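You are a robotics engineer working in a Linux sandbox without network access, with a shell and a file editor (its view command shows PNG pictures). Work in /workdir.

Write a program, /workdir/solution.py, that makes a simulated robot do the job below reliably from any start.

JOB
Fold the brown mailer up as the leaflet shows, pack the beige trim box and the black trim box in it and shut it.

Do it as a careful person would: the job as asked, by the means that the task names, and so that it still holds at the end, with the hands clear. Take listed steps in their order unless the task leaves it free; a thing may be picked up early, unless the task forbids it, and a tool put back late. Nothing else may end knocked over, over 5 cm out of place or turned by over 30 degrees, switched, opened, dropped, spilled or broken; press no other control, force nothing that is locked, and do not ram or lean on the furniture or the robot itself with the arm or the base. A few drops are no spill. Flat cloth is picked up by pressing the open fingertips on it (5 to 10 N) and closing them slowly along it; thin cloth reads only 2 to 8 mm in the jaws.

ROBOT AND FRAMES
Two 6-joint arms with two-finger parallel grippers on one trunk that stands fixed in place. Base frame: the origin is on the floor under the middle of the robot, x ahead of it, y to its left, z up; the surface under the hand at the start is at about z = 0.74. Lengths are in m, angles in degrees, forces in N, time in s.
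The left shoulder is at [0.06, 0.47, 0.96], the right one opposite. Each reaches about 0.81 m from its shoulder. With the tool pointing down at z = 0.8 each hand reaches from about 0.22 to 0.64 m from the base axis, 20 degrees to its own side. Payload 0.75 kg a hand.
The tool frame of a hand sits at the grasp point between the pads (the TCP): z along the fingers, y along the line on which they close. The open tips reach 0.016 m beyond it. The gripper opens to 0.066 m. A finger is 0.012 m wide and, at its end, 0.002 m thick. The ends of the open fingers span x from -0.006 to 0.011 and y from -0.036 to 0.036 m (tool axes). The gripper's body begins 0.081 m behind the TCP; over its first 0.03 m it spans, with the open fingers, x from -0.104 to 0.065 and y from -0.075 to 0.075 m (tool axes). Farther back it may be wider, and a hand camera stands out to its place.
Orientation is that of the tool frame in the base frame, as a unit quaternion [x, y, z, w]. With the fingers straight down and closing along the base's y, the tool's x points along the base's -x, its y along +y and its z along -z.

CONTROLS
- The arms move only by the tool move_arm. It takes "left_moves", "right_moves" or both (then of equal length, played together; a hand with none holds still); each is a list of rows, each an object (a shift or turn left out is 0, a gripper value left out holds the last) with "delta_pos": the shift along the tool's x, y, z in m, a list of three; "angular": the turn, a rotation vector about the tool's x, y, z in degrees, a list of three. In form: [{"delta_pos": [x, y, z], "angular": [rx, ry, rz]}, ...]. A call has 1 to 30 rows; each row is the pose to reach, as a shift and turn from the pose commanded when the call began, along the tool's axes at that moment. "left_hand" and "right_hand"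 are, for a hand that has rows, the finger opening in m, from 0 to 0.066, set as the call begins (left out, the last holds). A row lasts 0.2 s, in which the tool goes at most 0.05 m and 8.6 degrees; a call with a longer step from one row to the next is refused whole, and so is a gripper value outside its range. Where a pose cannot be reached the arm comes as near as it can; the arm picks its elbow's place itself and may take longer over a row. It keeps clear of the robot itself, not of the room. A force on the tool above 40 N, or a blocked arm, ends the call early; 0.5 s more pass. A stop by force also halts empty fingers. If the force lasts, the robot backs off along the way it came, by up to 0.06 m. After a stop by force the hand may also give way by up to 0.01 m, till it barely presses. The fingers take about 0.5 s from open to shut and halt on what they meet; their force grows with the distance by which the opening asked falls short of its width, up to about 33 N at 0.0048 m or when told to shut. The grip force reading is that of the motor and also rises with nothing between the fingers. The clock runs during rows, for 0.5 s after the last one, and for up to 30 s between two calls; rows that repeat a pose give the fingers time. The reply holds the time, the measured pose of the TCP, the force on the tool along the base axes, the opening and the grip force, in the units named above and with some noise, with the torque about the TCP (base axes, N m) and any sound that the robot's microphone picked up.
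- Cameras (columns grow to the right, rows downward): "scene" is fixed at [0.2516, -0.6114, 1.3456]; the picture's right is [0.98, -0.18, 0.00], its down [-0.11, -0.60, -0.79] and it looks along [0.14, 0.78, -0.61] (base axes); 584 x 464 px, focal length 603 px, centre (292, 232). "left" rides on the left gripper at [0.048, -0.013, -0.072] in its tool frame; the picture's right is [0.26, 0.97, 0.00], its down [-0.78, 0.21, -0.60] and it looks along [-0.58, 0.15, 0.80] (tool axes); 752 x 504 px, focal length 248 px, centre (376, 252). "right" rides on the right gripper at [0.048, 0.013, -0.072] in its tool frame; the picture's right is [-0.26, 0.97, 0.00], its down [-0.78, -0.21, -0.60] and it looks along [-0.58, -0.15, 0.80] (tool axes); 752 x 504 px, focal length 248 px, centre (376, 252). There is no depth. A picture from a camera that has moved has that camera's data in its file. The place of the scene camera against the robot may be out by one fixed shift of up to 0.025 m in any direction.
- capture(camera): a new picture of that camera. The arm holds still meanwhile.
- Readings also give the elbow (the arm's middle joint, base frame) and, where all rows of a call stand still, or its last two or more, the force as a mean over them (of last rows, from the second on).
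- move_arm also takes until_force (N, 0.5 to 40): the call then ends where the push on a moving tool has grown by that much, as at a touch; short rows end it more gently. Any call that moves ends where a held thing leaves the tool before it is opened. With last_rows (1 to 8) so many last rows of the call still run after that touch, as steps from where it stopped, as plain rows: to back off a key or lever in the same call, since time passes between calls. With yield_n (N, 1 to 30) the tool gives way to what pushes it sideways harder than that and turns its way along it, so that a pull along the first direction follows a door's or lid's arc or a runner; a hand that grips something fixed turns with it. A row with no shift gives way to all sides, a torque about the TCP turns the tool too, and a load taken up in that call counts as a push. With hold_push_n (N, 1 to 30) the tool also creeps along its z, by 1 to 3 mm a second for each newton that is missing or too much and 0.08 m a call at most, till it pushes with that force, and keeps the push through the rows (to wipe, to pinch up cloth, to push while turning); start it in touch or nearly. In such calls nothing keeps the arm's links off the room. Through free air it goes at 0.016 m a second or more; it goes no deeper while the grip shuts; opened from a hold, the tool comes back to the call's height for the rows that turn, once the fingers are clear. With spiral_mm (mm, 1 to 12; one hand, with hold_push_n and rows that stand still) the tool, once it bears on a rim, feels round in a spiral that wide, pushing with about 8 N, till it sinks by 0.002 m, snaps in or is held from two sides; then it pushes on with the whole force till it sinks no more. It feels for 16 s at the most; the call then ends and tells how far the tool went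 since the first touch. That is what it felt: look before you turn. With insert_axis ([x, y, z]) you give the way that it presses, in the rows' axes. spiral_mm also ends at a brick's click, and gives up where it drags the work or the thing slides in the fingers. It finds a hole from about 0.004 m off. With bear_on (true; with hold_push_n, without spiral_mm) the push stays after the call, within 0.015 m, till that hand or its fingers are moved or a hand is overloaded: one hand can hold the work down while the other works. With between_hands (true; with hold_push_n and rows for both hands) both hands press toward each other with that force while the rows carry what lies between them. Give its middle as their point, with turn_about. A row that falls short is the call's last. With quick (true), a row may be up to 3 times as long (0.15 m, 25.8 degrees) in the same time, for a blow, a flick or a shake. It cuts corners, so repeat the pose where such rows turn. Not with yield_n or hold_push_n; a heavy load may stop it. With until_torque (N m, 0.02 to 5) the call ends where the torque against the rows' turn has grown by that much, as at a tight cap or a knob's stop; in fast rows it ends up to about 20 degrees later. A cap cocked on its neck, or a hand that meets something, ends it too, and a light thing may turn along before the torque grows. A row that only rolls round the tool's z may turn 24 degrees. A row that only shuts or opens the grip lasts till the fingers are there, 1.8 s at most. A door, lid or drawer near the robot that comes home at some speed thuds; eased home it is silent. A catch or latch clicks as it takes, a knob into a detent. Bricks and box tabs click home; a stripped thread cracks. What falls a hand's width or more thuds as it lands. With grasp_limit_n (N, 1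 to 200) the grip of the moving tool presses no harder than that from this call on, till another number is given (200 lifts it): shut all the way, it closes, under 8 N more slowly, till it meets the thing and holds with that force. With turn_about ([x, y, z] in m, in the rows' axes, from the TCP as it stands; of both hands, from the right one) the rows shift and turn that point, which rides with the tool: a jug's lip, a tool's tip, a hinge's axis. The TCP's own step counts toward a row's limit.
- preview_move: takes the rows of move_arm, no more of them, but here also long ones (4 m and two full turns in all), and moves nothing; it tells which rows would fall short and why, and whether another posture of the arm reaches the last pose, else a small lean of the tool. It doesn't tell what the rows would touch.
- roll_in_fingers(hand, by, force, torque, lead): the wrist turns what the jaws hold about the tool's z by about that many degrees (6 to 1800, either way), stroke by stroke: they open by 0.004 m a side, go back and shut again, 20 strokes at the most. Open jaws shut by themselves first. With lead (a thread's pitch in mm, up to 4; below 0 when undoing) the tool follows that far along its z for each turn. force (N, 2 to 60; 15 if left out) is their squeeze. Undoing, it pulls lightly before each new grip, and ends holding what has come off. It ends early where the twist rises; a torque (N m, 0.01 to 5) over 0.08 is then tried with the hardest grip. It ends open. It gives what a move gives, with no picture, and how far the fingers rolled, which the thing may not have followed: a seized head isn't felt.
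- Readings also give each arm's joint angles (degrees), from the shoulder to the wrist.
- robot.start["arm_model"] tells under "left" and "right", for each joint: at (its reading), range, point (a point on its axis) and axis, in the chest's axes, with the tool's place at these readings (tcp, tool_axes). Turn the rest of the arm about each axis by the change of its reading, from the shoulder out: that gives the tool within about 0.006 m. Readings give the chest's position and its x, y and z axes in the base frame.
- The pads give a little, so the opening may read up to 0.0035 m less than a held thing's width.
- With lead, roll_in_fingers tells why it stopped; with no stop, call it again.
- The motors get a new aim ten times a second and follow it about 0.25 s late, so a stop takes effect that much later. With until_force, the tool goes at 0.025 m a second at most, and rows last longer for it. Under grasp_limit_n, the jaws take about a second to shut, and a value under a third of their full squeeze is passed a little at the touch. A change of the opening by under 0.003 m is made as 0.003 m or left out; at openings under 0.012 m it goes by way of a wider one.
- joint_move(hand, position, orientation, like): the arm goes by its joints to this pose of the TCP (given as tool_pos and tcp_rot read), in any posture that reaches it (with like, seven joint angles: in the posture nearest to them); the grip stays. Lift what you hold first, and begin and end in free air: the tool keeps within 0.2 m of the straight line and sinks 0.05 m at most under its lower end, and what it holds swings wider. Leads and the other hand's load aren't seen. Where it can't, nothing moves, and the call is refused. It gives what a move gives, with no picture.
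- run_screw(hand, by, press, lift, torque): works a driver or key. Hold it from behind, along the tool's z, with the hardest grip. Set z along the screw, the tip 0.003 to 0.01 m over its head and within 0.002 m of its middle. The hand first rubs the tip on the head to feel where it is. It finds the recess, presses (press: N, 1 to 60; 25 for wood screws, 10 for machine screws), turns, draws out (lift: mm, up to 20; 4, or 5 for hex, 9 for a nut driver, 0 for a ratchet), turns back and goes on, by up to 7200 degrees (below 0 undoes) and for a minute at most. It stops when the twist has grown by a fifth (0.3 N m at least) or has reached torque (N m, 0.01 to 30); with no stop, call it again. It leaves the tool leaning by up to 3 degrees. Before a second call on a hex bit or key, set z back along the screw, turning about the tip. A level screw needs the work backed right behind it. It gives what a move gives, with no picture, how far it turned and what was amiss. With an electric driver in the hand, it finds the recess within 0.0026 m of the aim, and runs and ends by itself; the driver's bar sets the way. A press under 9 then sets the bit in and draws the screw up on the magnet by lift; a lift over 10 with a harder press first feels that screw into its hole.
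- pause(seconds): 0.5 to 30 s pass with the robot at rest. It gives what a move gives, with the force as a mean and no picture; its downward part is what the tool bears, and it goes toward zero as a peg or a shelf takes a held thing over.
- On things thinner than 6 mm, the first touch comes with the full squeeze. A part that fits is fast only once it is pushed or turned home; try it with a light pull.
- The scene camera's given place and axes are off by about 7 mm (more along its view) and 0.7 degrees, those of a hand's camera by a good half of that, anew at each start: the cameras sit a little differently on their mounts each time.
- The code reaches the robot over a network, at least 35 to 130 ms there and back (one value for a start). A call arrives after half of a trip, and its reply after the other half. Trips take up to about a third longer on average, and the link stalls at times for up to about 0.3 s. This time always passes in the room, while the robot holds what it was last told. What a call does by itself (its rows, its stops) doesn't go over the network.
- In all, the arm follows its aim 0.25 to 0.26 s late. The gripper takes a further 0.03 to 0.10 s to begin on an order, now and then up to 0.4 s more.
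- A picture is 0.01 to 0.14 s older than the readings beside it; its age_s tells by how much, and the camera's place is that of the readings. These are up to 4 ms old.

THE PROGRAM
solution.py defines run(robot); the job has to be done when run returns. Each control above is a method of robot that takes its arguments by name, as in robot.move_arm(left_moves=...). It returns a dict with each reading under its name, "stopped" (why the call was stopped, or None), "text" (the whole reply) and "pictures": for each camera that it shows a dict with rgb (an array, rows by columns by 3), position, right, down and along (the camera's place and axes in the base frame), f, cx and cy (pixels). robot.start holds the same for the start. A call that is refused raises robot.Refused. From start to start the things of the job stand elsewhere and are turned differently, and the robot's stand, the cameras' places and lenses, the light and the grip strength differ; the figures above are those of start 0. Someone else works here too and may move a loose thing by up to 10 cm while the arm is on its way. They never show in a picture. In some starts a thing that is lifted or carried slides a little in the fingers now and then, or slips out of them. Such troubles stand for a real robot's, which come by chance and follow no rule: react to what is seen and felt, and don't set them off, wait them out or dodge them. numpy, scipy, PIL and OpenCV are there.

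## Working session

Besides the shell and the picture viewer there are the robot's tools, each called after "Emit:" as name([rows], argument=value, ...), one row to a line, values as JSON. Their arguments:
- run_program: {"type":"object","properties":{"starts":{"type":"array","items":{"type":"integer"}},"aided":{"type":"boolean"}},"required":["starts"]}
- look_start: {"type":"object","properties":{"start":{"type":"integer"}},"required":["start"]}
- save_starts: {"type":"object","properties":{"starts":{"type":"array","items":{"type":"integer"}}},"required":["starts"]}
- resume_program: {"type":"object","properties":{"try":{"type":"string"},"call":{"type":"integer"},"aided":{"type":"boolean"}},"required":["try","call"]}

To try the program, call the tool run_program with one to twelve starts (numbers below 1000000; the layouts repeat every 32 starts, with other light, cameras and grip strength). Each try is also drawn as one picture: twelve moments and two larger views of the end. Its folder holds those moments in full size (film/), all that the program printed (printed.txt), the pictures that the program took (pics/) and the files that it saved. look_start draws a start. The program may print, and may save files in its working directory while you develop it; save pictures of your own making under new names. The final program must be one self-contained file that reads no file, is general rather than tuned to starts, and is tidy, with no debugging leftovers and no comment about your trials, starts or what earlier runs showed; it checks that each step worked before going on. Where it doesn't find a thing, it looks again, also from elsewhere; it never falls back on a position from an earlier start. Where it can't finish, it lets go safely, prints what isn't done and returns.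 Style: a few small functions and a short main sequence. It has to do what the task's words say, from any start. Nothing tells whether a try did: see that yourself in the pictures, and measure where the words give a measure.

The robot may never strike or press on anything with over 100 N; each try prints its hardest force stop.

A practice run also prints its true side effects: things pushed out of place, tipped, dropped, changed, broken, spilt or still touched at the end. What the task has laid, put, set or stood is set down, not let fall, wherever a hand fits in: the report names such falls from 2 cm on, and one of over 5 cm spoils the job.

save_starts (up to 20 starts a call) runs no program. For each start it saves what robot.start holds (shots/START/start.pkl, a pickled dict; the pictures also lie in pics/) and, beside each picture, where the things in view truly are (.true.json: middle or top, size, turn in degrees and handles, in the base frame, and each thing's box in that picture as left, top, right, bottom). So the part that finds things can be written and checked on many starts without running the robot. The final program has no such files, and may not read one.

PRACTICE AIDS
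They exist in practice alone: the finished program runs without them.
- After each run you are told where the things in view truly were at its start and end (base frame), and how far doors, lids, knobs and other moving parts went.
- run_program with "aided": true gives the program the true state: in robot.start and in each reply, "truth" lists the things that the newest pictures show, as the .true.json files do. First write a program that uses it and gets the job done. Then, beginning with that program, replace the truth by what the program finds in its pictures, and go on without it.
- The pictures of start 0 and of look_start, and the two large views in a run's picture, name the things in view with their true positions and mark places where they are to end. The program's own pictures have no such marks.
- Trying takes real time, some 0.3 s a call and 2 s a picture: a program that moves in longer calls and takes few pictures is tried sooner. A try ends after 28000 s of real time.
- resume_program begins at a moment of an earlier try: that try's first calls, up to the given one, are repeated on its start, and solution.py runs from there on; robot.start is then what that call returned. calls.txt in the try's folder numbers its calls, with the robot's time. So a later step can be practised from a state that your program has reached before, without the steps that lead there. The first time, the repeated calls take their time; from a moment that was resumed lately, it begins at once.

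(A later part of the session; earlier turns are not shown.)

Emit:
run_program(starts=[320,321,324,328,333,335,341,342,344,347,348,351])

```text
start 320: the program ran to its end; ended at 1696 s after 810 calls; force stops 0; side effects: none; picture: runs/121_start320/film.png
truly, at the start (base frame, m): brown mailer middle [0.292, 0.108, 0.741], turned -54.0 degrees; trim box middle [0.363, -0.187, 0.75], turned 141.0 degrees; brown mailer inside top [0.296, 0.111, 0.743], turned -54.0 degrees; trim box middle [0.513, -0.157, 0.75], turned -22.0 degrees; brown mailer back wall middle [0.361, 0.159, 0.741], turned to -0.0 degrees (shut 90.0, open 0.0); brown mailer lid middle [0.429, 0.209, 0.741], turned to -0.0 degrees (shut 90.0, open 0.0); brown mailer right back ear middle [0.425, 0.07, 0.741], turned to 0.0 degrees (shut 90.0, open 0.0); brown mailer left back ear middle [0.296, 0.246, 0.741], turned to 0.0 degrees (shut 90.0, open 0.0); brown mailer right lid wing middle [0.488, 0.128, 0.741], turned to 0.0 degrees (shut 90.0, open 0.0); brown mailer left lid wing middle [0.37, 0.289, 0.741], turned to 0.0 degrees (shut 90.0, open 0.0); brown mailer tuck flap middle [0.493, 0.256, 0.741], turned to -0.0 degrees (shut 90.0, open 0.0); brown mailer right outer wall middle [0.363, 0.012, 0.741], turned to -0.0 degrees (shut 90.0, open 0.0); brown mailer left outer wall middle [0.221, 0.205, 0.741], turned to -0.0 degrees (shut 90.0, open 0.0); brown mailer right wall top middle [0.384, -0.017, 0.741], turned to 0.0 degrees (shut 90.0, open 0.0); brown mailer left wall top middle [0.201, 0.233, 0.741], turned to 0.0 degrees (shut 90.0, open 0.0); brown mailer front wall middle [0.224, 0.058, 0.741], turned to 0.0 degrees (shut 90.0, open 0.0)
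truly, at the end (base frame, m): brown mailer right wall top middle [0.381, -0.052, 0.804], turned to 93.9 degrees (shut 90.0, open 0.0); brown mailer left wall top middle [0.395, 0.118, 0.805], turned to 89.4 degrees (shut 90.0, open 0.0); brown mailer right outer wall middle [0.38, -0.055, 0.773], turned to 89.6 degrees (shut 90.0, open 0.0); brown mailer right lid wing middle [0.383, -0.039, 0.78], turned to 101.6 degrees (shut 90.0, open 0.0); brown mailer right inner wall middle [0.381, -0.048, 0.773], turned to 85.4 degrees (shut 90.0, open 0.0); brown mailer left outer wall middle [0.395, 0.121, 0.773], turned to 89.6 degrees (shut 90.0, open 0.0); brown mailer left lid wing middle [0.395, 0.106, 0.779], turned to 98.2 degrees (shut 90.0, open 0.0); brown mailer left inner wall middle [0.394, 0.114, 0.774], turned to 90.0 degrees (shut 90.0, open 0.0); brown mailer lid middle [0.388, 0.033, 0.802], turned to 91.4 degrees (shut 90.0, open 0.0); brown mailer front wall middle [0.333, 0.037, 0.773], turned to 89.3 degrees (shut 90.0, open 0.0); brown mailer tuck flap middle [0.336, 0.037, 0.772], turned to 88.2 degrees (shut 90.0, open 0.0); brown mailer back wall middle [0.441, 0.028, 0.773], turned to 91.0 degrees (shut 90.0, open 0.0); leather swatch middle [0.301, 0.54, 0.758], turned -90.0 degrees; leather swatch middle [0.223, 0.54, 0.758], turned -90.0 degrees; swatch rest middle [0.34, 0.54, 0.748], turned -90.0 degrees; medium strap bundle middle [0.59, -0.48, 0.978], turned 2.0 degrees
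truly, parts that move: brown mailer back wall turns from 90 (shut) to 0 (open) degrees: -0 at the start, -0 to 146.7 on the way, 91 at the end; brown mailer lid turns from 90 (shut) to 0 (open) degrees: -0 at the start, -8 to 91.4 on the way, 91.4 at the end; brown mailer right back ear turns from 90 (shut) to 0 (open) degrees: 0 at the start, -24.2 to 163.6 on the way, 89.5 at the end; brown mailer left back ear turns from 90 (shut) to 0 (open) degrees: 0 at the start, -24.9 to 166.3 on the way, 89.5 at the end; brown mailer right lid wing turns from 90 (shut) to 0 (open) degrees: 0 at the start, 0 to 171 on the way, 101.6 at the end; brown mailer left lid wing turns from 90 (shut) to 0 (open) degrees: 0 at the start, 0 to 170.3 on the way, 98.2 at the end; brown mailer tuck flap turns from 90 (shut) to 0 (open) degrees: -0 at the start, -2.2 to 115.2 on the way, 88.2 at the end; brown mailer right outer wall turns from 90 (shut) to 0 (open) degrees: -0 at the start, -0.1 to 91.2 on the way, 89.6 at the end
set_aside: the box is not in the jaws
The mailer is shut.

start 321: the program ran to its end; ended at 1607 s after 802 calls; force stops 0; side effects: none; picture: runs/121_start321/film.png
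truly, at the start (base frame, m): brown mailer middle [0.408, 0.197, 0.741], turned -64.0 degrees; trim box middle [0.273, -0.027, 0.75], turned 86.0 degrees; brown mailer inside top [0.412, 0.199, 0.743], turned -64.0 degrees; trim box middle [0.45, -0.159, 0.75], turned 84.0 degrees; brown mailer left back ear middle [0.436, 0.331, 0.741], turned to 0.0 degrees (shut 90.0, open 0.0); brown mailer back wall middle [0.485, 0.234, 0.741], turned to -0.0 degrees (shut 90.0, open 0.0); brown mailer left outer wall middle [0.356, 0.305, 0.741], turned to -0.0 degrees (shut 90.0, open 0.0); brown mailer left wall top middle [0.341, 0.336, 0.741], turned to 0.0 degrees (shut 90.0, open 0.0); brown mailer left front ear middle [0.285, 0.258, 0.741], turned to -0.0 degrees (shut 90.0, open 0.0); brown mailer front wall middle [0.331, 0.16, 0.741], turned to 0.0 degrees (shut 90.0, open 0.0); brown mailer left lid wing middle [0.517, 0.361, 0.741], turned to 0.0 degrees (shut 90.0, open 0.0); brown mailer left inner wall middle [0.326, 0.367, 0.741], turned to 0.0 degrees (shut 90.0, open 0.0); brown mailer lid middle [0.561, 0.27, 0.741], turned to -0.0 degrees (shut 90.0, open 0.0); brown mailer right back ear middle [0.531, 0.135, 0.741], turned to 0.0 degrees (shut 90.0, open 0.0); brown mailer right outer wall middle [0.46, 0.089, 0.741], turned to -0.0 degrees (shut 90.0, open 0.0); brown mailer right lid wing middle [0.604, 0.18, 0.741], turned to 0.0 degrees (shut 90.0, open 0.0)
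truly, at the end (base frame, m): brown mailer right wall top middle [0.362, 0.05, 0.805], turned to 89.1 degrees (shut 90.0, open 0.0); brown mailer left wall top middle [0.375, 0.22, 0.805], turned to 90.4 degrees (shut 90.0, open 0.0); brown mailer right outer wall middle [0.362, 0.047, 0.773], turned to 89.6 degrees (shut 90.0, open 0.0); brown mailer right lid wing middle [0.364, 0.06, 0.779], turned to 95.5 degrees (shut 90.0, open 0.0); brown mailer right inner wall middle [0.362, 0.054, 0.774], turned to 90.3 degrees (shut 90.0, open 0.0); brown mailer left outer wall middle [0.375, 0.223, 0.773], turned to 89.6 degrees (shut 90.0, open 0.0); brown mailer left lid wing middle [0.375, 0.21, 0.779], turned to 95.5 degrees (shut 90.0, open 0.0); brown mailer left inner wall middle [0.374, 0.216, 0.773], turned to 88.9 degrees (shut 90.0, open 0.0); brown mailer lid middle [0.369, 0.135, 0.802], turned to 91.3 degrees (shut 90.0, open 0.0); brown mailer front wall middle [0.314, 0.139, 0.773], turned to 89.2 degrees (shut 90.0, open 0.0); brown mailer tuck flap middle [0.317, 0.139, 0.772], turned to 88.3 degrees (shut 90.0, open 0.0); brown mailer back wall middle [0.422, 0.131, 0.773], turned to 91.1 degrees (shut 90.0, open 0.0); leather swatch middle [0.273, 0.64, 0.758], turned -90.0 degrees; leather swatch middle [0.351, 0.64, 0.758], turned -90.0 degrees; swatch rest middle [0.39, 0.64, 0.748], turned -90.0 degrees; leather swatch middle [0.507, 0.64, 0.758], turned -90.0 degrees
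truly, parts that move: brown mailer left back ear turns from 90 (shut) to 0 (open) degrees: 0 at the start, -27.8 to 167.1 on the way, 89.5 at the end; brown mailer back wall turns from 90 (shut) to 0 (open) degrees: -0 at the start, -0 to 147.9 on the way, 91.1 at the end; brown mailer left outer wall turns from 90 (shut) to 0 (open) degrees: -0 at the start, -0.3 to 90.6 on the way, 89.6 at the end; brown mailer left wall top turns from 90 (shut) to 0 (open) degrees: 0 at the start, -0.4 to 99.1 on the way, 90.4 at the end; brown mailer left front ear turns from 90 (shut) to 0 (open) degrees: -0 at the start, -14.5 to 165.3 on the way, 89.5 at the end; brown mailer front wall turns from 90 (shut) to 0 (open) degrees: 0 at the start, 0 to 140.9 on the way, 89.2 at the end; brown mailer left lid wing turns from 90 (shut) to 0 (open) degrees: 0 at the start, 0 to 166.6 on the way, 95.5 at the end; brown mailer left inner wall turns from 90 (shut) to 0 (open) degrees: 0 at the start, 0 to 110.2 on the way, 88.9 at the end
The mailer is shut.

start 324: the program ran to its end; ended at 1599 s after 776 calls; force stops 0; side effects: none; picture: runs/121_start324/film.png
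truly, at the start (base frame, m): brown mailer middle [0.288, 0.056, 0.741], turned -59.0 degrees; trim box middle [0.534, -0.176, 0.75], turned 15.0 degrees; brown mailer inside top [0.292, 0.058, 0.743], turned -59.0 degrees; trim box middle [0.293, -0.234, 0.75], turned 121.0 degrees; brown mailer lid middle [0.434, 0.142, 0.741], turned to -0.0 degrees (shut 90.0, open 0.0); brown mailer back wall middle [0.362, 0.099, 0.741], turned to -0.0 degrees (shut 90.0, open 0.0); brown mailer left lid wing middle [0.383, 0.228, 0.741], turned to 0.0 degrees (shut 90.0, open 0.0); brown mailer left back ear middle [0.305, 0.192, 0.741], turned to 0.0 degrees (shut 90.0, open 0.0); brown mailer tuck flap middle [0.503, 0.183, 0.741], turned to -0.0 degrees (shut 90.0, open 0.0); brown mailer right lid wing middle [0.485, 0.056, 0.741], turned to 0.0 degrees (shut 90.0, open 0.0); brown mailer right back ear middle [0.416, 0.005, 0.741], turned to 0.0 degrees (shut 90.0, open 0.0); brown mailer left outer wall middle [0.227, 0.159, 0.741], turned to -0.0 degrees (shut 90.0, open 0.0); brown mailer right outer wall middle [0.349, -0.048, 0.741], turned to -0.0 degrees (shut 90.0, open 0.0); brown mailer left wall top middle [0.209, 0.189, 0.741], turned to 0.0 degrees (shut 90.0, open 0.0); brown mailer right wall top middle [0.367, -0.078, 0.741], turned to 0.0 degrees (shut 90.0, open 0.0); brown mailer front wall middle [0.215, 0.012, 0.741], turned to 0.0 degrees (shut 90.0, open 0.0)
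truly, at the end (base frame, m): brown mailer right wall top middle [0.379, -0.048, 0.804], turned to 94.9 degrees (shut 90.0, open 0.0); brown mailer left wall top middle [0.385, 0.123, 0.805], turned to 87.8 degrees (shut 90.0, open 0.0); brown mailer right outer wall middle [0.379, -0.051, 0.773], turned to 89.6 degrees (shut 90.0, open 0.0); brown mailer right lid wing middle [0.381, -0.036, 0.779], turned to 98.0 degrees (shut 90.0, open 0.0); brown mailer right inner wall middle [0.379, -0.044, 0.773], turned to 85.4 degrees (shut 90.0, open 0.0); brown mailer left outer wall middle [0.386, 0.126, 0.773], turned to 89.6 degrees (shut 90.0, open 0.0); brown mailer left lid wing middle [0.386, 0.113, 0.779], turned to 93.7 degrees (shut 90.0, open 0.0); brown mailer left inner wall middle [0.385, 0.119, 0.774], turned to 91.5 degrees (shut 90.0, open 0.0); brown mailer lid middle [0.383, 0.037, 0.802], turned to 91.3 degrees (shut 90.0, open 0.0); brown mailer front wall middle [0.328, 0.04, 0.773], turned to 89.3 degrees (shut 90.0, open 0.0); brown mailer back wall middle [0.436, 0.035, 0.773], turned to 91.1 degrees (shut 90.0, open 0.0); leather swatch middle [0.301, 0.54, 0.758], turned -90.0 degrees; leather swatch middle [0.223, 0.54, 0.758], turned -90.0 degrees; swatch rest middle [0.34, 0.54, 0.748], turned -90.0 degrees; medium strap bundle middle [0.59, -0.48, 0.978], turned 2.0 degrees
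truly, parts that move: brown mailer lid turns from 90 (shut) to 0 (open) degrees: -0 at the start, -8.2 to 91.3 on the way, 91.3 at the end; brown mailer back wall turns from 90 (shut) to 0 (open) degrees: -0 at the start, -0 to 153.6 on the way, 91.1 at the end; brown mailer left lid wing turns from 90 (shut) to 0 (open) degrees: 0 at the start, -0.3 to 167.5 on the way, 93.7 at the end; brown mailer left back ear turns from 90 (shut) to 0 (open) degrees: 0 at the start, -48.1 to 168.3 on the way, 89.5 at the end; brown mailer tuck flap turns from 90 (shut) to 0 (open) degrees: -0 at the start, -1 to 115.3 on the way, 88.3 at the end; brown mailer right lid wing turns from 90 (shut) to 0 (open) degrees: 0 at the start, 0 to 169.3 on the way, 98 at the end; brown mailer right back ear turns from 90 (shut) to 0 (open) degrees: 0 at the start, -48.2 to 164.9 on the way, 89.5 at the end; brown mailer left outer wall turns from 90 (shut) to 0 (open) degrees: -0 at the start, -0.1 to 90.7 on the way, 89.6 at the end
set_aside: the box is not in the jaws
The mailer is shut.

start 328: the program ran to its end; ended at 1646 s after 835 calls; force stops 0; side effects: none; picture: runs/121_start328/film.png
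truly, at the start (base frame, m): brown mailer middle [0.422, 0.2, 0.741], turned -85.0 degrees; trim box middle [0.629, -0.15, 0.75], turned -124.0 degrees; brown mailer inside top [0.426, 0.2, 0.743], turned -85.0 degrees; trim box middle [0.507, -0.065, 0.75], turned 72.0 degrees; brown mailer left outer wall middle [0.412, 0.32, 0.741], turned to -0.0 degrees (shut 90.0, open 0.0); brown mailer left front ear middle [0.33, 0.302, 0.741], turned to -0.0 degrees (shut 90.0, open 0.0); brown mailer left wall top middle [0.41, 0.354, 0.741], turned to 0.0 degrees (shut 90.0, open 0.0); brown mailer front wall middle [0.337, 0.193, 0.741], turned to 0.0 degrees (shut 90.0, open 0.0); brown mailer left back ear middle [0.497, 0.315, 0.741], turned to 0.0 degrees (shut 90.0, open 0.0); brown mailer left inner wall middle [0.407, 0.388, 0.741], turned to 0.0 degrees (shut 90.0, open 0.0); brown mailer back wall middle [0.508, 0.207, 0.741], turned to -0.0 degrees (shut 90.0, open 0.0); medium strap bundle middle [0.69, -0.54, 0.978], turned -2.0 degrees; brown mailer left lid wing middle [0.583, 0.313, 0.741], turned to 0.0 degrees (shut 90.0, open 0.0); brown mailer right front ear middle [0.347, 0.085, 0.741], turned to -0.0 degrees (shut 90.0, open 0.0); brown mailer right outer wall middle [0.432, 0.08, 0.741], turned to -0.0 degrees (shut 90.0, open 0.0); brown mailer lid middle [0.591, 0.214, 0.741], turned to -0.0 degrees (shut 90.0, open 0.0)
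truly, at the end (base frame, m): brown mailer right wall top middle [0.372, 0.0, 0.804], turned to 90.7 degrees (shut 90.0, open 0.0); brown mailer left wall top middle [0.393, 0.169, 0.805], turned to 89.0 degrees (shut 90.0, open 0.0); brown mailer right outer wall middle [0.372, -0.003, 0.773], turned to 89.6 degrees (shut 90.0, open 0.0); brown mailer right lid wing middle [0.375, 0.011, 0.779], turned to 98.3 degrees (shut 90.0, open 0.0); brown mailer right inner wall middle [0.373, 0.004, 0.773], turned to 88.6 degrees (shut 90.0, open 0.0); brown mailer left outer wall middle [0.393, 0.172, 0.773], turned to 89.6 degrees (shut 90.0, open 0.0); brown mailer left lid wing middle [0.392, 0.158, 0.779], turned to 97.1 degrees (shut 90.0, open 0.0); brown mailer left inner wall middle [0.392, 0.165, 0.774], turned to 90.3 degrees (shut 90.0, open 0.0); brown mailer lid middle [0.383, 0.084, 0.802], turned to 91.3 degrees (shut 90.0, open 0.0); brown mailer front wall middle [0.328, 0.091, 0.773], turned to 89.2 degrees (shut 90.0, open 0.0); brown mailer tuck flap middle [0.331, 0.09, 0.772], turned to 88.3 degrees (shut 90.0, open 0.0); brown mailer back wall middle [0.435, 0.078, 0.773], turned to 91.1 degrees (shut 90.0, open 0.0); leather swatch middle [0.323, 0.59, 0.758], turned -90.0 degrees; leather swatch middle [0.401, 0.59, 0.758], turned -90.0 degrees; swatch rest middle [0.44, 0.59, 0.748], turned -90.0 degrees; leather swatch middle [0.479, 0.59, 0.758], turned -90.0 degrees
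truly, parts that move: brown mailer left outer wall turns from 90 (shut) to 0 (open) degrees: -0 at the start, -0.1 to 90.9 on the way, 89.6 at the end; brown mailer left front ear turns from 90 (shut) to 0 (open) degrees: -0 at the start, -15.1 to 164.4 on the way, 89.5 at the end; brown mailer left wall top turns from 90 (shut) to 0 (open) degrees: 0 at the start, -0.3 to 99.1 on the way, 89 at the end; brown mailer front wall turns from 90 (shut) to 0 (open) degrees: 0 at the start, 0 to 141.1 on the way, 89.2 at the end; brown mailer left back ear turns from 90 (shut) to 0 (open) degrees: 0 at the start, -29.1 to 170.3 on the way, 89.5 at the end; brown mailer left inner wall turns from 90 (shut) to 0 (open) degrees: 0 at the start, 0 to 109.9 on the way, 90.3 at the end; brown mailer back wall turns from 90 (shut) to 0 (open) degrees: -0 at the start, -0 to 148.5 on the way, 91.1 at the end; brown mailer left lid wing turns from 90 (shut) to 0 (open) degrees: 0 at the start, -0.4 to 169.9 on the way, 97.1 at the end
set_aside: the box had to be drawn nearer first
set_aside: the box had to be drawn nearer first
set_aside: the box had to be drawn nearer first
The mailer is shut.

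start 333: the program ran to its end; ended at 1634 s after 807 calls; force stops 0; side effects: none; picture: runs/121_start333/film.png
truly, at the start (base frame, m): brown mailer middle [0.311, 0.225, 0.741], turned -110.0 degrees; trim box middle [0.379, -0.127, 0.75], turned -168.0 degrees; brown mailer inside top [0.315, 0.224, 0.743], turned -110.0 degrees; trim box middle [0.517, -0.083, 0.75], turned 145.0 degrees; brown mailer left back ear middle [0.427, 0.299, 0.741], turned to 0.0 degrees (shut 90.0, open 0.0); brown mailer left wall top middle [0.364, 0.371, 0.741], turned to 0.0 degrees (shut 90.0, open 0.0); brown mailer left inner wall middle [0.375, 0.403, 0.741], turned to 0.0 degrees (shut 90.0, open 0.0); brown mailer left outer wall middle [0.352, 0.338, 0.741], turned to -0.0 degrees (shut 90.0, open 0.0); brown mailer left lid wing middle [0.505, 0.262, 0.741], turned to 0.0 degrees (shut 90.0, open 0.0); brown mailer back wall middle [0.392, 0.196, 0.741], turned to -0.0 degrees (shut 90.0, open 0.0); brown mailer left front ear middle [0.269, 0.356, 0.741], turned to -0.0 degrees (shut 90.0, open 0.0); brown mailer lid middle [0.47, 0.168, 0.741], turned to -0.0 degrees (shut 90.0, open 0.0); brown mailer right inner wall middle [0.247, 0.047, 0.741], turned to 0.0 degrees (shut 90.0, open 0.0); brown mailer right wall top middle [0.258, 0.08, 0.741], turned to 0.0 degrees (shut 90.0, open 0.0); brown mailer front wall middle [0.231, 0.254, 0.741], turned to 0.0 degrees (shut 90.0, open 0.0); brown mailer right back ear middle [0.353, 0.094, 0.741], turned to 0.0 degrees (shut 90.0, open 0.0)
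truly, at the end (base frame, m): brown mailer right wall top middle [0.371, 0.052, 0.805], turned to 90.1 degrees (shut 90.0, open 0.0); brown mailer left wall top middle [0.385, 0.222, 0.805], turned to 89.9 degrees (shut 90.0, open 0.0); brown mailer right outer wall middle [0.371, 0.049, 0.773], turned to 89.6 degrees (shut 90.0, open 0.0); brown mailer left outer wall middle [0.386, 0.225, 0.773], turned to 89.6 degrees (shut 90.0, open 0.0); brown mailer right lid wing middle [0.373, 0.062, 0.779], turned to 94.1 degrees (shut 90.0, open 0.0); brown mailer right inner wall middle [0.371, 0.056, 0.774], turned to 89.3 degrees (shut 90.0, open 0.0); brown mailer left lid wing middle [0.386, 0.212, 0.779], turned to 94.4 degrees (shut 90.0, open 0.0); brown mailer left inner wall middle [0.385, 0.218, 0.774], turned to 89.5 degrees (shut 90.0, open 0.0); brown mailer lid middle [0.379, 0.137, 0.802], turned to 91.3 degrees (shut 90.0, open 0.0); brown mailer front wall middle [0.324, 0.142, 0.773], turned to 89.3 degrees (shut 90.0, open 0.0); brown mailer tuck flap middle [0.327, 0.141, 0.772], turned to 88.3 degrees (shut 90.0, open 0.0); brown mailer back wall middle [0.431, 0.132, 0.773], turned to 91.1 degrees (shut 90.0, open 0.0); leather swatch middle [0.301, 0.64, 0.758], turned -90.0 degrees; leather swatch middle [0.379, 0.64, 0.758], turned -90.0 degrees; leather swatch middle [0.223, 0.64, 0.758], turned -90.0 degrees; swatch rest middle [0.34, 0.64, 0.748], turned -90.0 degrees
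truly, parts that move: brown mailer left back ear turns from 90 (shut) to 0 (open) degrees: 0 at the start, -27.8 to 169.8 on the way, 89.5 at the end; brown mailer left wall top turns from 90 (shut) to 0 (open) degrees: 0 at the start, -0.1 to 99.2 on the way, 89.9 at the end; brown mailer left inner wall turns from 90 (shut) to 0 (open) degrees: 0 at the start, 0 to 110.7 on the way, 89.5 at the end; brown mailer left outer wall turns from 90 (shut) to 0 (open) degrees: -0 at the start, -0.1 to 90.6 on the way, 89.6 at the end; brown mailer left lid wing turns from 90 (shut) to 0 (open) degrees: 0 at the start, 0 to 166.4 on the way, 94.4 at the end; brown mailer back wall turns from 90 (shut) to 0 (open) degrees: -0 at the start, -0 to 148.2 on the way, 91.1 at the end; brown mailer left front ear turns from 90 (shut) to 0 (open) degrees: -0 at the start, -15.4 to 165 on the way, 89.5 at the end; brown mailer lid turns from 90 (shut) to 0 (open) degrees: -0 at the start, -8.7 to 91.3 on the way, 91.3 at the end
The mailer is shut.

start 335: the program ran to its end; ended at 1593 s after 780 calls; force stops 0; side effects: none; picture: runs/121_start335/film.png
truly, at the start (base frame, m): brown mailer middle [0.331, 0.123, 0.741], turned -84.0 degrees; trim box middle [0.568, -0.108, 0.75], turned -69.0 degrees; brown mailer inside top [0.335, 0.124, 0.743], turned -84.0 degrees; trim box middle [0.523, -0.224, 0.75], turned 166.0 degrees; brown mailer left back ear middle [0.402, 0.24, 0.741], turned to 0.0 degrees (shut 90.0, open 0.0); brown mailer left outer wall middle [0.318, 0.242, 0.741], turned to -0.0 degrees (shut 90.0, open 0.0); brown mailer right inner wall middle [0.351, -0.065, 0.741], turned to 0.0 degrees (shut 90.0, open 0.0); brown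 mailer back wall middle [0.416, 0.132, 0.741], turned to -0.0 degrees (shut 90.0, open 0.0); brown mailer right wall top middle [0.347, -0.031, 0.741], turned to 0.0 degrees (shut 90.0, open 0.0); brown mailer left wall top middle [0.314, 0.277, 0.741], turned to 0.0 degrees (shut 90.0, open 0.0); brown mailer right outer wall middle [0.344, 0.004, 0.741], turned to -0.0 degrees (shut 90.0, open 0.0); brown mailer left lid wing middle [0.488, 0.241, 0.741], turned to 0.0 degrees (shut 90.0, open 0.0); brown mailer left inner wall middle [0.31, 0.311, 0.741], turned to 0.0 degrees (shut 90.0, open 0.0); brown mailer left front ear middle [0.235, 0.222, 0.741], turned to -0.0 degrees (shut 90.0, open 0.0); brown mailer lid middle [0.499, 0.141, 0.741], turned to -0.0 degrees (shut 90.0, open 0.0); brown mailer front wall middle [0.246, 0.114, 0.741], turned to -0.0 degrees (shut 90.0, open 0.0)
truly, at the end (base frame, m): brown mailer right wall top middle [0.379, -0.05, 0.804], turned to 91.4 degrees (shut 90.0, open 0.0); brown mailer left wall top middle [0.379, 0.12, 0.805], turned to 88.5 degrees (shut 90.0, open 0.0); brown mailer right outer wall middle [0.379, -0.053, 0.773], turned to 89.6 degrees (shut 90.0, open 0.0); brown mailer left outer wall middle [0.379, 0.124, 0.773], turned to 89.6 degrees (shut 90.0, open 0.0); brown mailer right lid wing middle [0.38, -0.04, 0.779], turned to 94.5 degrees (shut 90.0, open 0.0); brown mailer left lid wing middle [0.381, 0.111, 0.779], turned to 93.4 degrees (shut 90.0, open 0.0); brown mailer right inner wall middle [0.379, -0.046, 0.773], turned to 88.0 degrees (shut 90.0, open 0.0); brown mailer left inner wall middle [0.379, 0.117, 0.774], turned to 90.9 degrees (shut 90.0, open 0.0); brown mailer lid middle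 [0.379, 0.035, 0.802], turned to 91.4 degrees (shut 90.0, open 0.0); brown mailer front wall middle [0.325, 0.035, 0.773], turned to 89.3 degrees (shut 90.0, open 0.0); brown mailer back wall middle [0.432, 0.035, 0.773], turned to 91.0 degrees (shut 90.0, open 0.0); leather swatch middle [0.323, 0.54, 0.758], turned -90.0 degrees; swatch rest middle [0.44, 0.54, 0.748], turned -90.0 degrees; leather swatch middle [0.557, 0.54, 0.758], turned -90.0 degrees
truly, parts that move: brown mailer left back ear turns from 90 (shut) to 0 (open) degrees: 0 at the start, -27.4 to 167.4 on the way, 89.5 at the end; brown mailer left outer wall turns from 90 (shut) to 0 (open) degrees: -0 at the start, -0 to 90.6 on the way, 89.6 at the end; brown mailer right inner wall turns from 90 (shut) to 0 (open) degrees: 0 at the start, 0 to 108.6 on the way, 88 at the end; brown mailer back wall turns from 90 (shut) to 0 (open) degrees: -0 at the start, -0 to 147.6 on the way, 91 at the end; brown mailer right wall top turns from 90 (shut) to 0 (open) degrees: 0 at the start, -0.2 to 97.2 on the way, 91.4 at the end; brown mailer left wall top turns from 90 (shut) to 0 (open) degrees: 0 at the start, -0.1 to 99.1 on the way, 88.5 at the end; brown mailer right outer wall turns from 90 (shut) to 0 (open) degrees: -0 at the start, -0.1 to 91 on the way, 89.6 at the end; brown mailer left lid wing turns from 90 (shut) to 0 (open) degrees: 0 at the start, 0 to 166.9 on the way, 93.4 at the end
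The mailer is shut.

start 341: the program ran to its end; ended at 1517 s after 750 calls; force stops 0; side effects: none; picture: runs/121_start341/film.png
truly, at the start (base frame, m): brown mailer middle [0.328, 0.049, 0.741], turned -63.0 degrees; trim box middle [0.407, -0.302, 0.75], turned -152.0 degrees; brown mailer inside top [0.332, 0.051, 0.743], turned -63.0 degrees; trim box middle [0.58, -0.131, 0.75], turned -148.0 degrees; brown mailer front wall middle [0.253, 0.01, 0.741], turned to 0.0 degrees (shut 90.0, open 0.0); brown mailer right front ear middle [0.303, -0.086, 0.741], turned to -0.0 degrees (shut 90.0, open 0.0); brown mailer left front ear middle [0.204, 0.107, 0.741], turned to -0.0 degrees (shut 90.0, open 0.0); brown mailer left outer wall middle [0.274, 0.156, 0.741], turned to -0.0 degrees (shut 90.0, open 0.0); brown mailer right inner wall middle [0.415, -0.119, 0.741], turned to 0.0 degrees (shut 90.0, open 0.0); brown mailer right wall top middle [0.399, -0.089, 0.741], turned to 0.0 degrees (shut 90.0, open 0.0); brown mailer right outer wall middle [0.383, -0.058, 0.741], turned to -0.0 degrees (shut 90.0, open 0.0); brown mailer back wall middle [0.405, 0.088, 0.741], turned to -0.0 degrees (shut 90.0, open 0.0); brown mailer left wall top middle [0.258, 0.187, 0.741], turned to 0.0 degrees (shut 90.0, open 0.0); brown mailer left back ear middle [0.354, 0.184, 0.741], turned to 0.0 degrees (shut 90.0, open 0.0); brown mailer left inner wall middle [0.242, 0.217, 0.741], turned to 0.0 degrees (shut 90.0, open 0.0); brown mailer right back ear middle [0.453, -0.009, 0.741], turned to 0.0 degrees (shut 90.0, open 0.0)
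truly, at the end (base frame, m): brown mailer right wall top middle [0.381, -0.043, 0.805], turned to 90.1 degrees (shut 90.0, open 0.0); brown mailer left wall top middle [0.386, 0.127, 0.805], turned to 88.0 degrees (shut 90.0, open 0.0); brown mailer right outer wall middle [0.38, -0.046, 0.773], turned to 89.6 degrees (shut 90.0, open 0.0); brown mailer left outer wall middle [0.386, 0.131, 0.773], turned to 89.6 degrees (shut 90.0, open 0.0); brown mailer right lid wing middle [0.382, -0.033, 0.779], turned to 94.9 degrees (shut 90.0, open 0.0); brown mailer right inner wall middle [0.381, -0.039, 0.774], turned to 89.3 degrees (shut 90.0, open 0.0); brown mailer left lid wing middle [0.387, 0.117, 0.779], turned to 95.3 degrees (shut 90.0, open 0.0); brown mailer left inner wall middle [0.386, 0.123, 0.774], turned to 91.3 degrees (shut 90.0, open 0.0); brown mailer lid middle [0.383, 0.042, 0.802], turned to 91.3 degrees (shut 90.0, open 0.0); brown mailer front wall middle [0.329, 0.044, 0.773], turned to 89.2 degrees (shut 90.0, open 0.0); leather swatch middle [0.273, 0.49, 0.758], turned -90.0 degrees; leather swatch middle [0.351, 0.49, 0.758], turned -90.0 degrees; brown mailer back wall middle [0.436, 0.041, 0.773], turned to 91.1 degrees (shut 90.0, open 0.0); swatch rest middle [0.39, 0.49, 0.748], turned -90.0 degrees; leather swatch middle [0.429, 0.49, 0.758], turned -90.0 degrees; leather swatch middle [0.507, 0.49, 0.758], turned -90.0 degrees
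truly, parts that move: brown mailer front wall turns from 90 (shut) to 0 (open) degrees: 0 at the start, 0 to 141.4 on the way, 89.2 at the end; brown mailer right front ear turns from 90 (shut) to 0 (open) degrees: -0 at the start, -13.5 to 164 on the way, 89.5 at the end; brown mailer left front ear turns from 90 (shut) to 0 (open) degrees: -0 at the start, -15.7 to 166.5 on the way, 89.5 at the end; brown mailer left outer wall turns from 90 (shut) to 0 (open) degrees: -0 at the start, -0.1 to 90.6 on the way, 89.6 at the end; brown mailer right inner wall turns from 90 (shut) to 0 (open) degrees: 0 at the start, 0 to 109.1 on the way, 89.3 at the end; brown mailer right wall top turns from 90 (shut) to 0 (open) degrees: 0 at the start, -0.1 to 96.4 on the way, 90.1 at the end; brown mailer right outer wall turns from 90 (shut) to 0 (open) degrees: -0 at the start, -0.1 to 91 on the way, 89.6 at the end; brown mailer back wall turns from 90 (shut) to 0 (open) degrees: -0 at the start, -0 to 147.1 on the way, 91.1 at the end
The mailer is shut.

start 342: the program ran to its end; ended at 1843 s after 867 calls; force stops 1, the hardest at 44 N; side effects: none; picture: runs/121_start342/film.png
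truly, at the start (base frame, m): brown mailer middle [0.342, 0.136, 0.741], turned -69.0 degrees; trim box middle [0.319, -0.121, 0.75], turned 74.0 degrees; brown mailer inside top [0.346, 0.137, 0.743], turned -69.0 degrees; trim box middle [0.507, -0.18, 0.75], turned 139.0 degrees; brown mailer right inner wall middle [0.408, -0.041, 0.741], turned to 0.0 degrees (shut 90.0, open 0.0); brown mailer back wall middle [0.422, 0.166, 0.741], turned to -0.0 degrees (shut 90.0, open 0.0); brown mailer right wall top middle [0.396, -0.009, 0.741], turned to 0.0 degrees (shut 90.0, open 0.0); brown mailer left back ear middle [0.383, 0.267, 0.741], turned to 0.0 degrees (shut 90.0, open 0.0); brown mailer left outer wall middle [0.3, 0.248, 0.741], turned to -0.0 degrees (shut 90.0, open 0.0); brown mailer left wall top middle [0.288, 0.281, 0.741], turned to 0.0 degrees (shut 90.0, open 0.0); brown mailer right front ear middle [0.301, 0.004, 0.741], turned to -0.0 degrees (shut 90.0, open 0.0); brown mailer right outer wall middle [0.384, 0.023, 0.741], turned to -0.0 degrees (shut 90.0, open 0.0); brown mailer lid middle [0.501, 0.195, 0.741], turned to -0.0 degrees (shut 90.0, open 0.0); brown mailer left lid wing middle [0.466, 0.289, 0.741], turned to 0.0 degrees (shut 90.0, open 0.0); brown mailer front wall middle [0.262, 0.106, 0.741], turned to 0.0 degrees (shut 90.0, open 0.0); brown mailer left front ear middle [0.225, 0.208, 0.741], turned to -0.0 degrees (shut 90.0, open 0.0)
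truly, at the end (base frame, m): brown mailer right wall top middle [0.364, -0.004, 0.804], turned to 91.0 degrees (shut 90.0, open 0.0); brown mailer left wall top middle [0.367, 0.166, 0.805], turned to 87.3 degrees (shut 90.0, open 0.0); brown mailer right outer wall middle [0.364, -0.007, 0.773], turned to 89.6 degrees (shut 90.0, open 0.0); brown mailer left outer wall middle [0.367, 0.17, 0.773], turned to 89.6 degrees (shut 90.0, open 0.0); brown mailer right lid wing middle [0.365, 0.006, 0.779], turned to 94.9 degrees (shut 90.0, open 0.0); brown mailer left lid wing middle [0.368, 0.157, 0.779], turned to 93.5 degrees (shut 90.0, open 0.0); brown mailer right inner wall middle [0.364, 0.0, 0.773], turned to 88.4 degrees (shut 90.0, open 0.0); brown mailer left inner wall middle [0.367, 0.163, 0.774], turned to 92.1 degrees (shut 90.0, open 0.0); brown mailer lid middle [0.366, 0.081, 0.802], turned to 91.3 degrees (shut 90.0, open 0.0); brown mailer front wall middle [0.311, 0.082, 0.773], turned to 89.2 degrees (shut 90.0, open 0.0); brown mailer tuck flap middle [0.314, 0.082, 0.772], turned to 88.3 degrees (shut 90.0, open 0.0); brown mailer back wall middle [0.419, 0.08, 0.773], turned to 91.1 degrees (shut 90.0, open 0.0); leather swatch middle [0.301, 0.59, 0.758], turned -90.0 degrees; leather swatch middle [0.223, 0.59, 0.758], turned -90.0 degrees; leather swatch middle [0.379, 0.59, 0.758], turned -90.0 degrees; swatch rest middle [0.34, 0.59, 0.748], turned -90.0 degrees
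truly, parts that move: brown mailer right inner wall turns from 90 (shut) to 0 (open) degrees: 0 at the start, 0 to 110 on the way, 88.4 at the end; brown mailer back wall turns from 90 (shut) to 0 (open) degrees: -0 at the start, -0 to 146.8 on the way, 91.1 at the end; brown mailer right wall top turns from 90 (shut) to 0 (open) degrees: 0 at the start, -0.1 to 96.2 on the way, 91 at the end; brown mailer left back ear turns from 90 (shut) to 0 (open) degrees: 0 at the start, -25.2 to 168 on the way, 89.5 at the end; brown mailer left outer wall turns from 90 (shut) to 0 (open) degrees: -0 at the start, -0.2 to 90.7 on the way, 89.6 at the end; brown mailer left wall top turns from 90 (shut) to 0 (open) degrees: 0 at the start, -0.3 to 99 on the way, 87.3 at the end; brown mailer right front ear turns from 90 (shut) to 0 (open) degrees: -0 at the start, -12 to 165.1 on the way, 89.5 at the end; brown mailer right outer wall turns from 90 (shut) to 0 (open) degrees: -0 at the start, -0.1 to 91 on the way, 89.6 at the end
prick_up: stopped in row 2 (left hand): the force on the tool passed its limit at 44 N (the readings are from after the stop); the commanded pose is now the measured one
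pack_box: the box is not in the jaws
pack_box: the box had to be drawn nearer first
pack_box: the box had to be drawn nearer first
pack_box: the box had to be drawn nearer first
pack_box: the box had to be drawn nearer first
pack_box: the box had to be drawn nearer first
The mailer is shut.

start 344: the program ran to its end; ended at 1645 s after 815 calls; force stops 0; side effects: none; picture: runs/121_start344/film.png
truly, at the start (base frame, m): brown mailer middle [0.327, 0.186, 0.741], turned -81.0 degrees; trim box middle [0.351, -0.182, 0.75], turned -160.0 degrees; brown mailer inside top [0.331, 0.187, 0.743], turned -81.0 degrees; trim box middle [0.54, 0.016, 0.75], turned 161.0 degrees; brown mailer right inner wall middle [0.356, 0.0, 0.741], turned to 0.0 degrees (shut 90.0, open 0.0); brown mailer right wall top middle [0.351, 0.033, 0.741], turned to 0.0 degrees (shut 90.0, open 0.0); brown mailer right outer wall middle [0.345, 0.068, 0.741], turned to -0.0 degrees (shut 90.0, open 0.0); brown mailer back wall middle [0.411, 0.2, 0.741], turned to -0.0 degrees (shut 90.0, open 0.0); brown mailer right front ear middle [0.261, 0.066, 0.741], turned to -0.0 degrees (shut 90.0, open 0.0); brown mailer left back ear middle [0.393, 0.307, 0.741], turned to 0.0 degrees (shut 90.0, open 0.0); brown mailer left outer wall middle [0.308, 0.305, 0.741], turned to -0.0 degrees (shut 90.0, open 0.0); brown mailer right back ear middle [0.427, 0.092, 0.741], turned to 0.0 degrees (shut 90.0, open 0.0); brown mailer front wall middle [0.243, 0.173, 0.741], turned to 0.0 degrees (shut 90.0, open 0.0); brown mailer left wall top middle [0.302, 0.339, 0.741], turned to 0.0 degrees (shut 90.0, open 0.0); brown mailer lid middle [0.494, 0.213, 0.741], turned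 to -0.0 degrees (shut 90.0, open 0.0); brown mailer left front ear middle [0.227, 0.281, 0.741], turned to -0.0 degrees (shut 90.0, open 0.0)
truly, at the end (base frame, m): brown mailer right wall top middle [0.363, 0.008, 0.805], turned to 90.1 degrees (shut 90.0, open 0.0); brown mailer left wall top middle [0.369, 0.178, 0.805], turned to 89.3 degrees (shut 90.0, open 0.0); brown mailer left outer wall middle [0.369, 0.181, 0.773], turned to 89.6 degrees (shut 90.0, open 0.0); brown mailer right outer wall middle [0.363, 0.004, 0.773], turned to 89.6 degrees (shut 90.0, open 0.0); brown mailer left lid wing middle [0.37, 0.168, 0.779], turned to 95.6 degrees (shut 90.0, open 0.0); brown mailer right lid wing middle [0.364, 0.018, 0.779], turned to 95.7 degrees (shut 90.0, open 0.0); brown mailer left inner wall middle [0.369, 0.174, 0.774], turned to 90.1 degrees (shut 90.0, open 0.0); brown mailer right inner wall middle [0.363, 0.012, 0.774], turned to 89.3 degrees (shut 90.0, open 0.0); brown mailer lid middle [0.366, 0.093, 0.802], turned to 91.3 degrees (shut 90.0, open 0.0); brown mailer front wall middle [0.311, 0.095, 0.773], turned to 89.3 degrees (shut 90.0, open 0.0); brown mailer tuck flap middle [0.314, 0.095, 0.772], turned to 88.2 degrees (shut 90.0, open 0.0); brown mailer back wall middle [0.419, 0.091, 0.773], turned to 91.1 degrees (shut 90.0, open 0.0); leather swatch middle [0.273, 0.59, 0.758], turned -90.0 degrees; leather swatch middle [0.351, 0.59, 0.758], turned -90.0 degrees; swatch rest middle [0.39, 0.59, 0.748], turned -90.0 degrees; leather swatch middle [0.429, 0.59, 0.758], turned -90.0 degrees
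truly, parts that move: brown mailer right inner wall turns from 90 (shut) to 0 (open) degrees: 0 at the start, 0 to 106.8 on the way, 89.3 at the end; brown mailer right wall top turns from 90 (shut) to 0 (open) degrees: 0 at the start, -0.1 to 93.9 on the way, 90.1 at the end; brown mailer right outer wall turns from 90 (shut) to 0 (open) degrees: -0 at the start, -0.1 to 91 on the way, 89.6 at the end; brown mailer back wall turns from 90 (shut) to 0 (open) degrees: -0 at the start, -0 to 145.5 on the way, 91.1 at the end; brown mailer right front ear turns from 90 (shut) to 0 (open) degrees: -0 at the start, -17.3 to 163.9 on the way, 90 at the end; brown mailer left back ear turns from 90 (shut) to 0 (open) degrees: 0 at the start, -21.9 to 171.3 on the way, 89.5 at the end; brown mailer left outer wall turns from 90 (shut) to 0 (open) degrees: -0 at the start, -0.1 to 90.7 on the way, 89.6 at the end; brown mailer right back ear turns from 90 (shut) to 0 (open) degrees: 0 at the start, -20.9 to 162.5 on the way, 90.1 at the end
set_aside: the box had to be drawn nearer first
drag: the right hand is held up
shut_lid: the left hand is held up
The mailer is shut.

start 347: the program ran to its end; ended at 1670 s after 822 calls; force stops 0; side effects: none; picture: runs/121_start347/film.png
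truly, at the start (base frame, m): brown mailer middle [0.31, 0.184, 0.741], turned -79.0 degrees; trim box middle [0.27, -0.117, 0.75], turned -12.0 degrees; brown mailer inside top [0.313, 0.185, 0.743], turned -79.0 degrees; trim box middle [0.479, -0.106, 0.75], turned -52.0 degrees; brown mailer right inner wall middle [0.344, -0.002, 0.741], turned to 0.0 degrees (shut 90.0, open 0.0); brown mailer right wall top middle [0.338, 0.032, 0.741], turned to 0.0 degrees (shut 90.0, open 0.0); brown mailer right outer wall middle [0.332, 0.066, 0.741], turned to -0.0 degrees (shut 90.0, open 0.0); brown mailer left back ear middle [0.372, 0.307, 0.741], turned to 0.0 degrees (shut 90.0, open 0.0); brown mailer right front ear middle [0.247, 0.062, 0.741], turned to -0.0 degrees (shut 90.0, open 0.0); brown mailer left lid wing middle [0.458, 0.314, 0.741], turned to 0.0 degrees (shut 90.0, open 0.0); brown mailer right back ear middle [0.412, 0.093, 0.741], turned to 0.0 degrees (shut 90.0, open 0.0); brown mailer back wall middle [0.394, 0.2, 0.741], turned to -0.0 degrees (shut 90.0, open 0.0); brown mailer left outer wall middle [0.288, 0.302, 0.741], turned to -0.0 degrees (shut 90.0, open 0.0); brown mailer left wall top middle [0.281, 0.337, 0.741], turned to 0.0 degrees (shut 90.0, open 0.0); brown mailer lid middle [0.476, 0.215, 0.741], turned to -0.0 degrees (shut 90.0, open 0.0); brown mailer left inner wall middle [0.275, 0.37, 0.741], turned to 0.0 degrees (shut 90.0, open 0.0)
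truly, at the end (base frame, m): brown mailer middle [0.369, 0.039, 0.741], turned -90.0 degrees; trim box middle [0.372, 0.065, 0.753], turned -179.0 degrees; brown mailer inside top [0.373, 0.039, 0.743], turned -90.0 degrees; trim box middle [0.403, -0.157, 0.75], turned -95.0 degrees; brown mailer left lid wing middle [0.424, 0.14, 0.857], turned to 1.3 degrees (shut 90.0, open 0.0); brown mailer right lid wing middle [0.425, -0.061, 0.857], turned to 0.0 degrees (shut 90.0, open 0.0); brown mailer left wall top middle [0.369, 0.125, 0.805], turned to 90.4 degrees (shut 90.0, open 0.0); brown mailer right wall top middle [0.37, -0.046, 0.805], turned to 89.8 degrees (shut 90.0, open 0.0); brown mailer tuck flap middle [0.425, 0.04, 0.937], turned to 0.6 degrees (shut 90.0, open 0.0); brown mailer left outer wall middle [0.369, 0.128, 0.773], turned to 89.6 degrees (shut 90.0, open 0.0); brown mailer right outer wall middle [0.37, -0.049, 0.773], turned to 89.6 degrees (shut 90.0, open 0.0); brown mailer left inner wall middle [0.369, 0.121, 0.774], turned to 89.0 degrees (shut 90.0, open 0.0); brown mailer right inner wall middle [0.37, -0.042, 0.774], turned to 89.6 degrees (shut 90.0, open 0.0); brown mailer lid middle [0.425, 0.04, 0.857], turned to -0.4 degrees (shut 90.0, open 0.0); brown mailer front wall middle [0.315, 0.039, 0.773], turned to 89.9 degrees (shut 90.0, open 0.0); brown mailer back wall middle [0.423, 0.04, 0.773], turned to 89.5 degrees (shut 90.0, open 0.0)
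truly, parts that move: brown mailer right inner wall turns from 90 (shut) to 0 (open) degrees: 0 at the start, 0 to 110.4 on the way, 89.6 at the end; brown mailer right wall top turns from 90 (shut) to 0 (open) degrees: 0 at the start, -0.2 to 91.3 on the way, 89.8 at the end; brown mailer right outer wall turns from 90 (shut) to 0 (open) degrees: -0 at the start, -0.1 to 90.8 on the way, 89.6 at the end; brown mailer left back ear turns from 90 (shut) to 0 (open) degrees: 0 at the start, -22 to 164.8 on the way, 89.5 at the end; brown mailer right front ear turns from 90 (shut) to 0 (open) degrees: -0 at the start, -16.4 to 165 on the way, 89.5 at the end; brown mailer left lid wing turns from 90 (shut) to 0 (open) degrees: 0 at the start, 0 to 1.4 on the way, 1.3 at the end; brown mailer right back ear turns from 90 (shut) to 0 (open) degrees: 0 at the start, -21.1 to 161.9 on the way, 89.5 at the end; brown mailer back wall turns from 90 (shut) to 0 (open) degrees: -0 at the start, -0 to 145.6 on the way, 89.5 at the end
pack_box: the box has moved
pack_box: the box had to be drawn nearer first
pack_box: the box had to be drawn nearer first
pack_box: the box had to be drawn nearer first
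pack_box: the box had to be drawn nearer first
pack_box: the box had to be drawn nearer first
pack_box: the box had to be drawn nearer first
pack_box: the box had to be drawn nearer first
pack_box: the box had to be drawn nearer first
Stopped: a trim box could not be packed. Not done: pack the trim boxes, shut the lid.

start 348: the program ran to its end; ended at 1507 s after 744 calls; force stops 0; side effects: none; picture: runs/121_start348/film.png
truly, at the start (base frame, m): brown mailer middle [0.398, 0.155, 0.741], turned -76.0 degrees; trim box middle [0.375, -0.126, 0.75], turned 148.0 degrees; brown mailer inside top [0.402, 0.156, 0.743], turned -76.0 degrees; trim box middle [0.488, -0.164, 0.75], turned -48.0 degrees; brown mailer left outer wall middle [0.369, 0.272, 0.741], turned to -0.0 degrees (shut 90.0, open 0.0); brown mailer left front ear middle [0.29, 0.241, 0.741], turned to -0.0 degrees (shut 90.0, open 0.0); brown mailer front wall middle [0.315, 0.135, 0.741], turned to 0.0 degrees (shut 90.0, open 0.0); brown mailer left wall top middle [0.361, 0.306, 0.741], turned to 0.0 degrees (shut 90.0, open 0.0); brown mailer left back ear middle [0.454, 0.281, 0.741], turned to 0.0 degrees (shut 90.0, open 0.0); brown mailer left inner wall middle [0.353, 0.339, 0.741], turned to 0.0 degrees (shut 90.0, open 0.0); brown mailer back wall middle [0.481, 0.176, 0.741], turned to -0.0 degrees (shut 90.0, open 0.0); brown mailer right front ear middle [0.342, 0.03, 0.741], turned to -0.0 degrees (shut 90.0, open 0.0); brown mailer right outer wall middle [0.427, 0.039, 0.741], turned to -0.0 degrees (shut 90.0, open 0.0); brown mailer left lid wing middle [0.539, 0.293, 0.741], turned to 0.0 degrees (shut 90.0, open 0.0); brown mailer lid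 middle [0.563, 0.196, 0.741], turned to -0.0 degrees (shut 90.0, open 0.0); brown mailer right back ear middle [0.506, 0.07, 0.741], turned to 0.0 degrees (shut 90.0, open 0.0)
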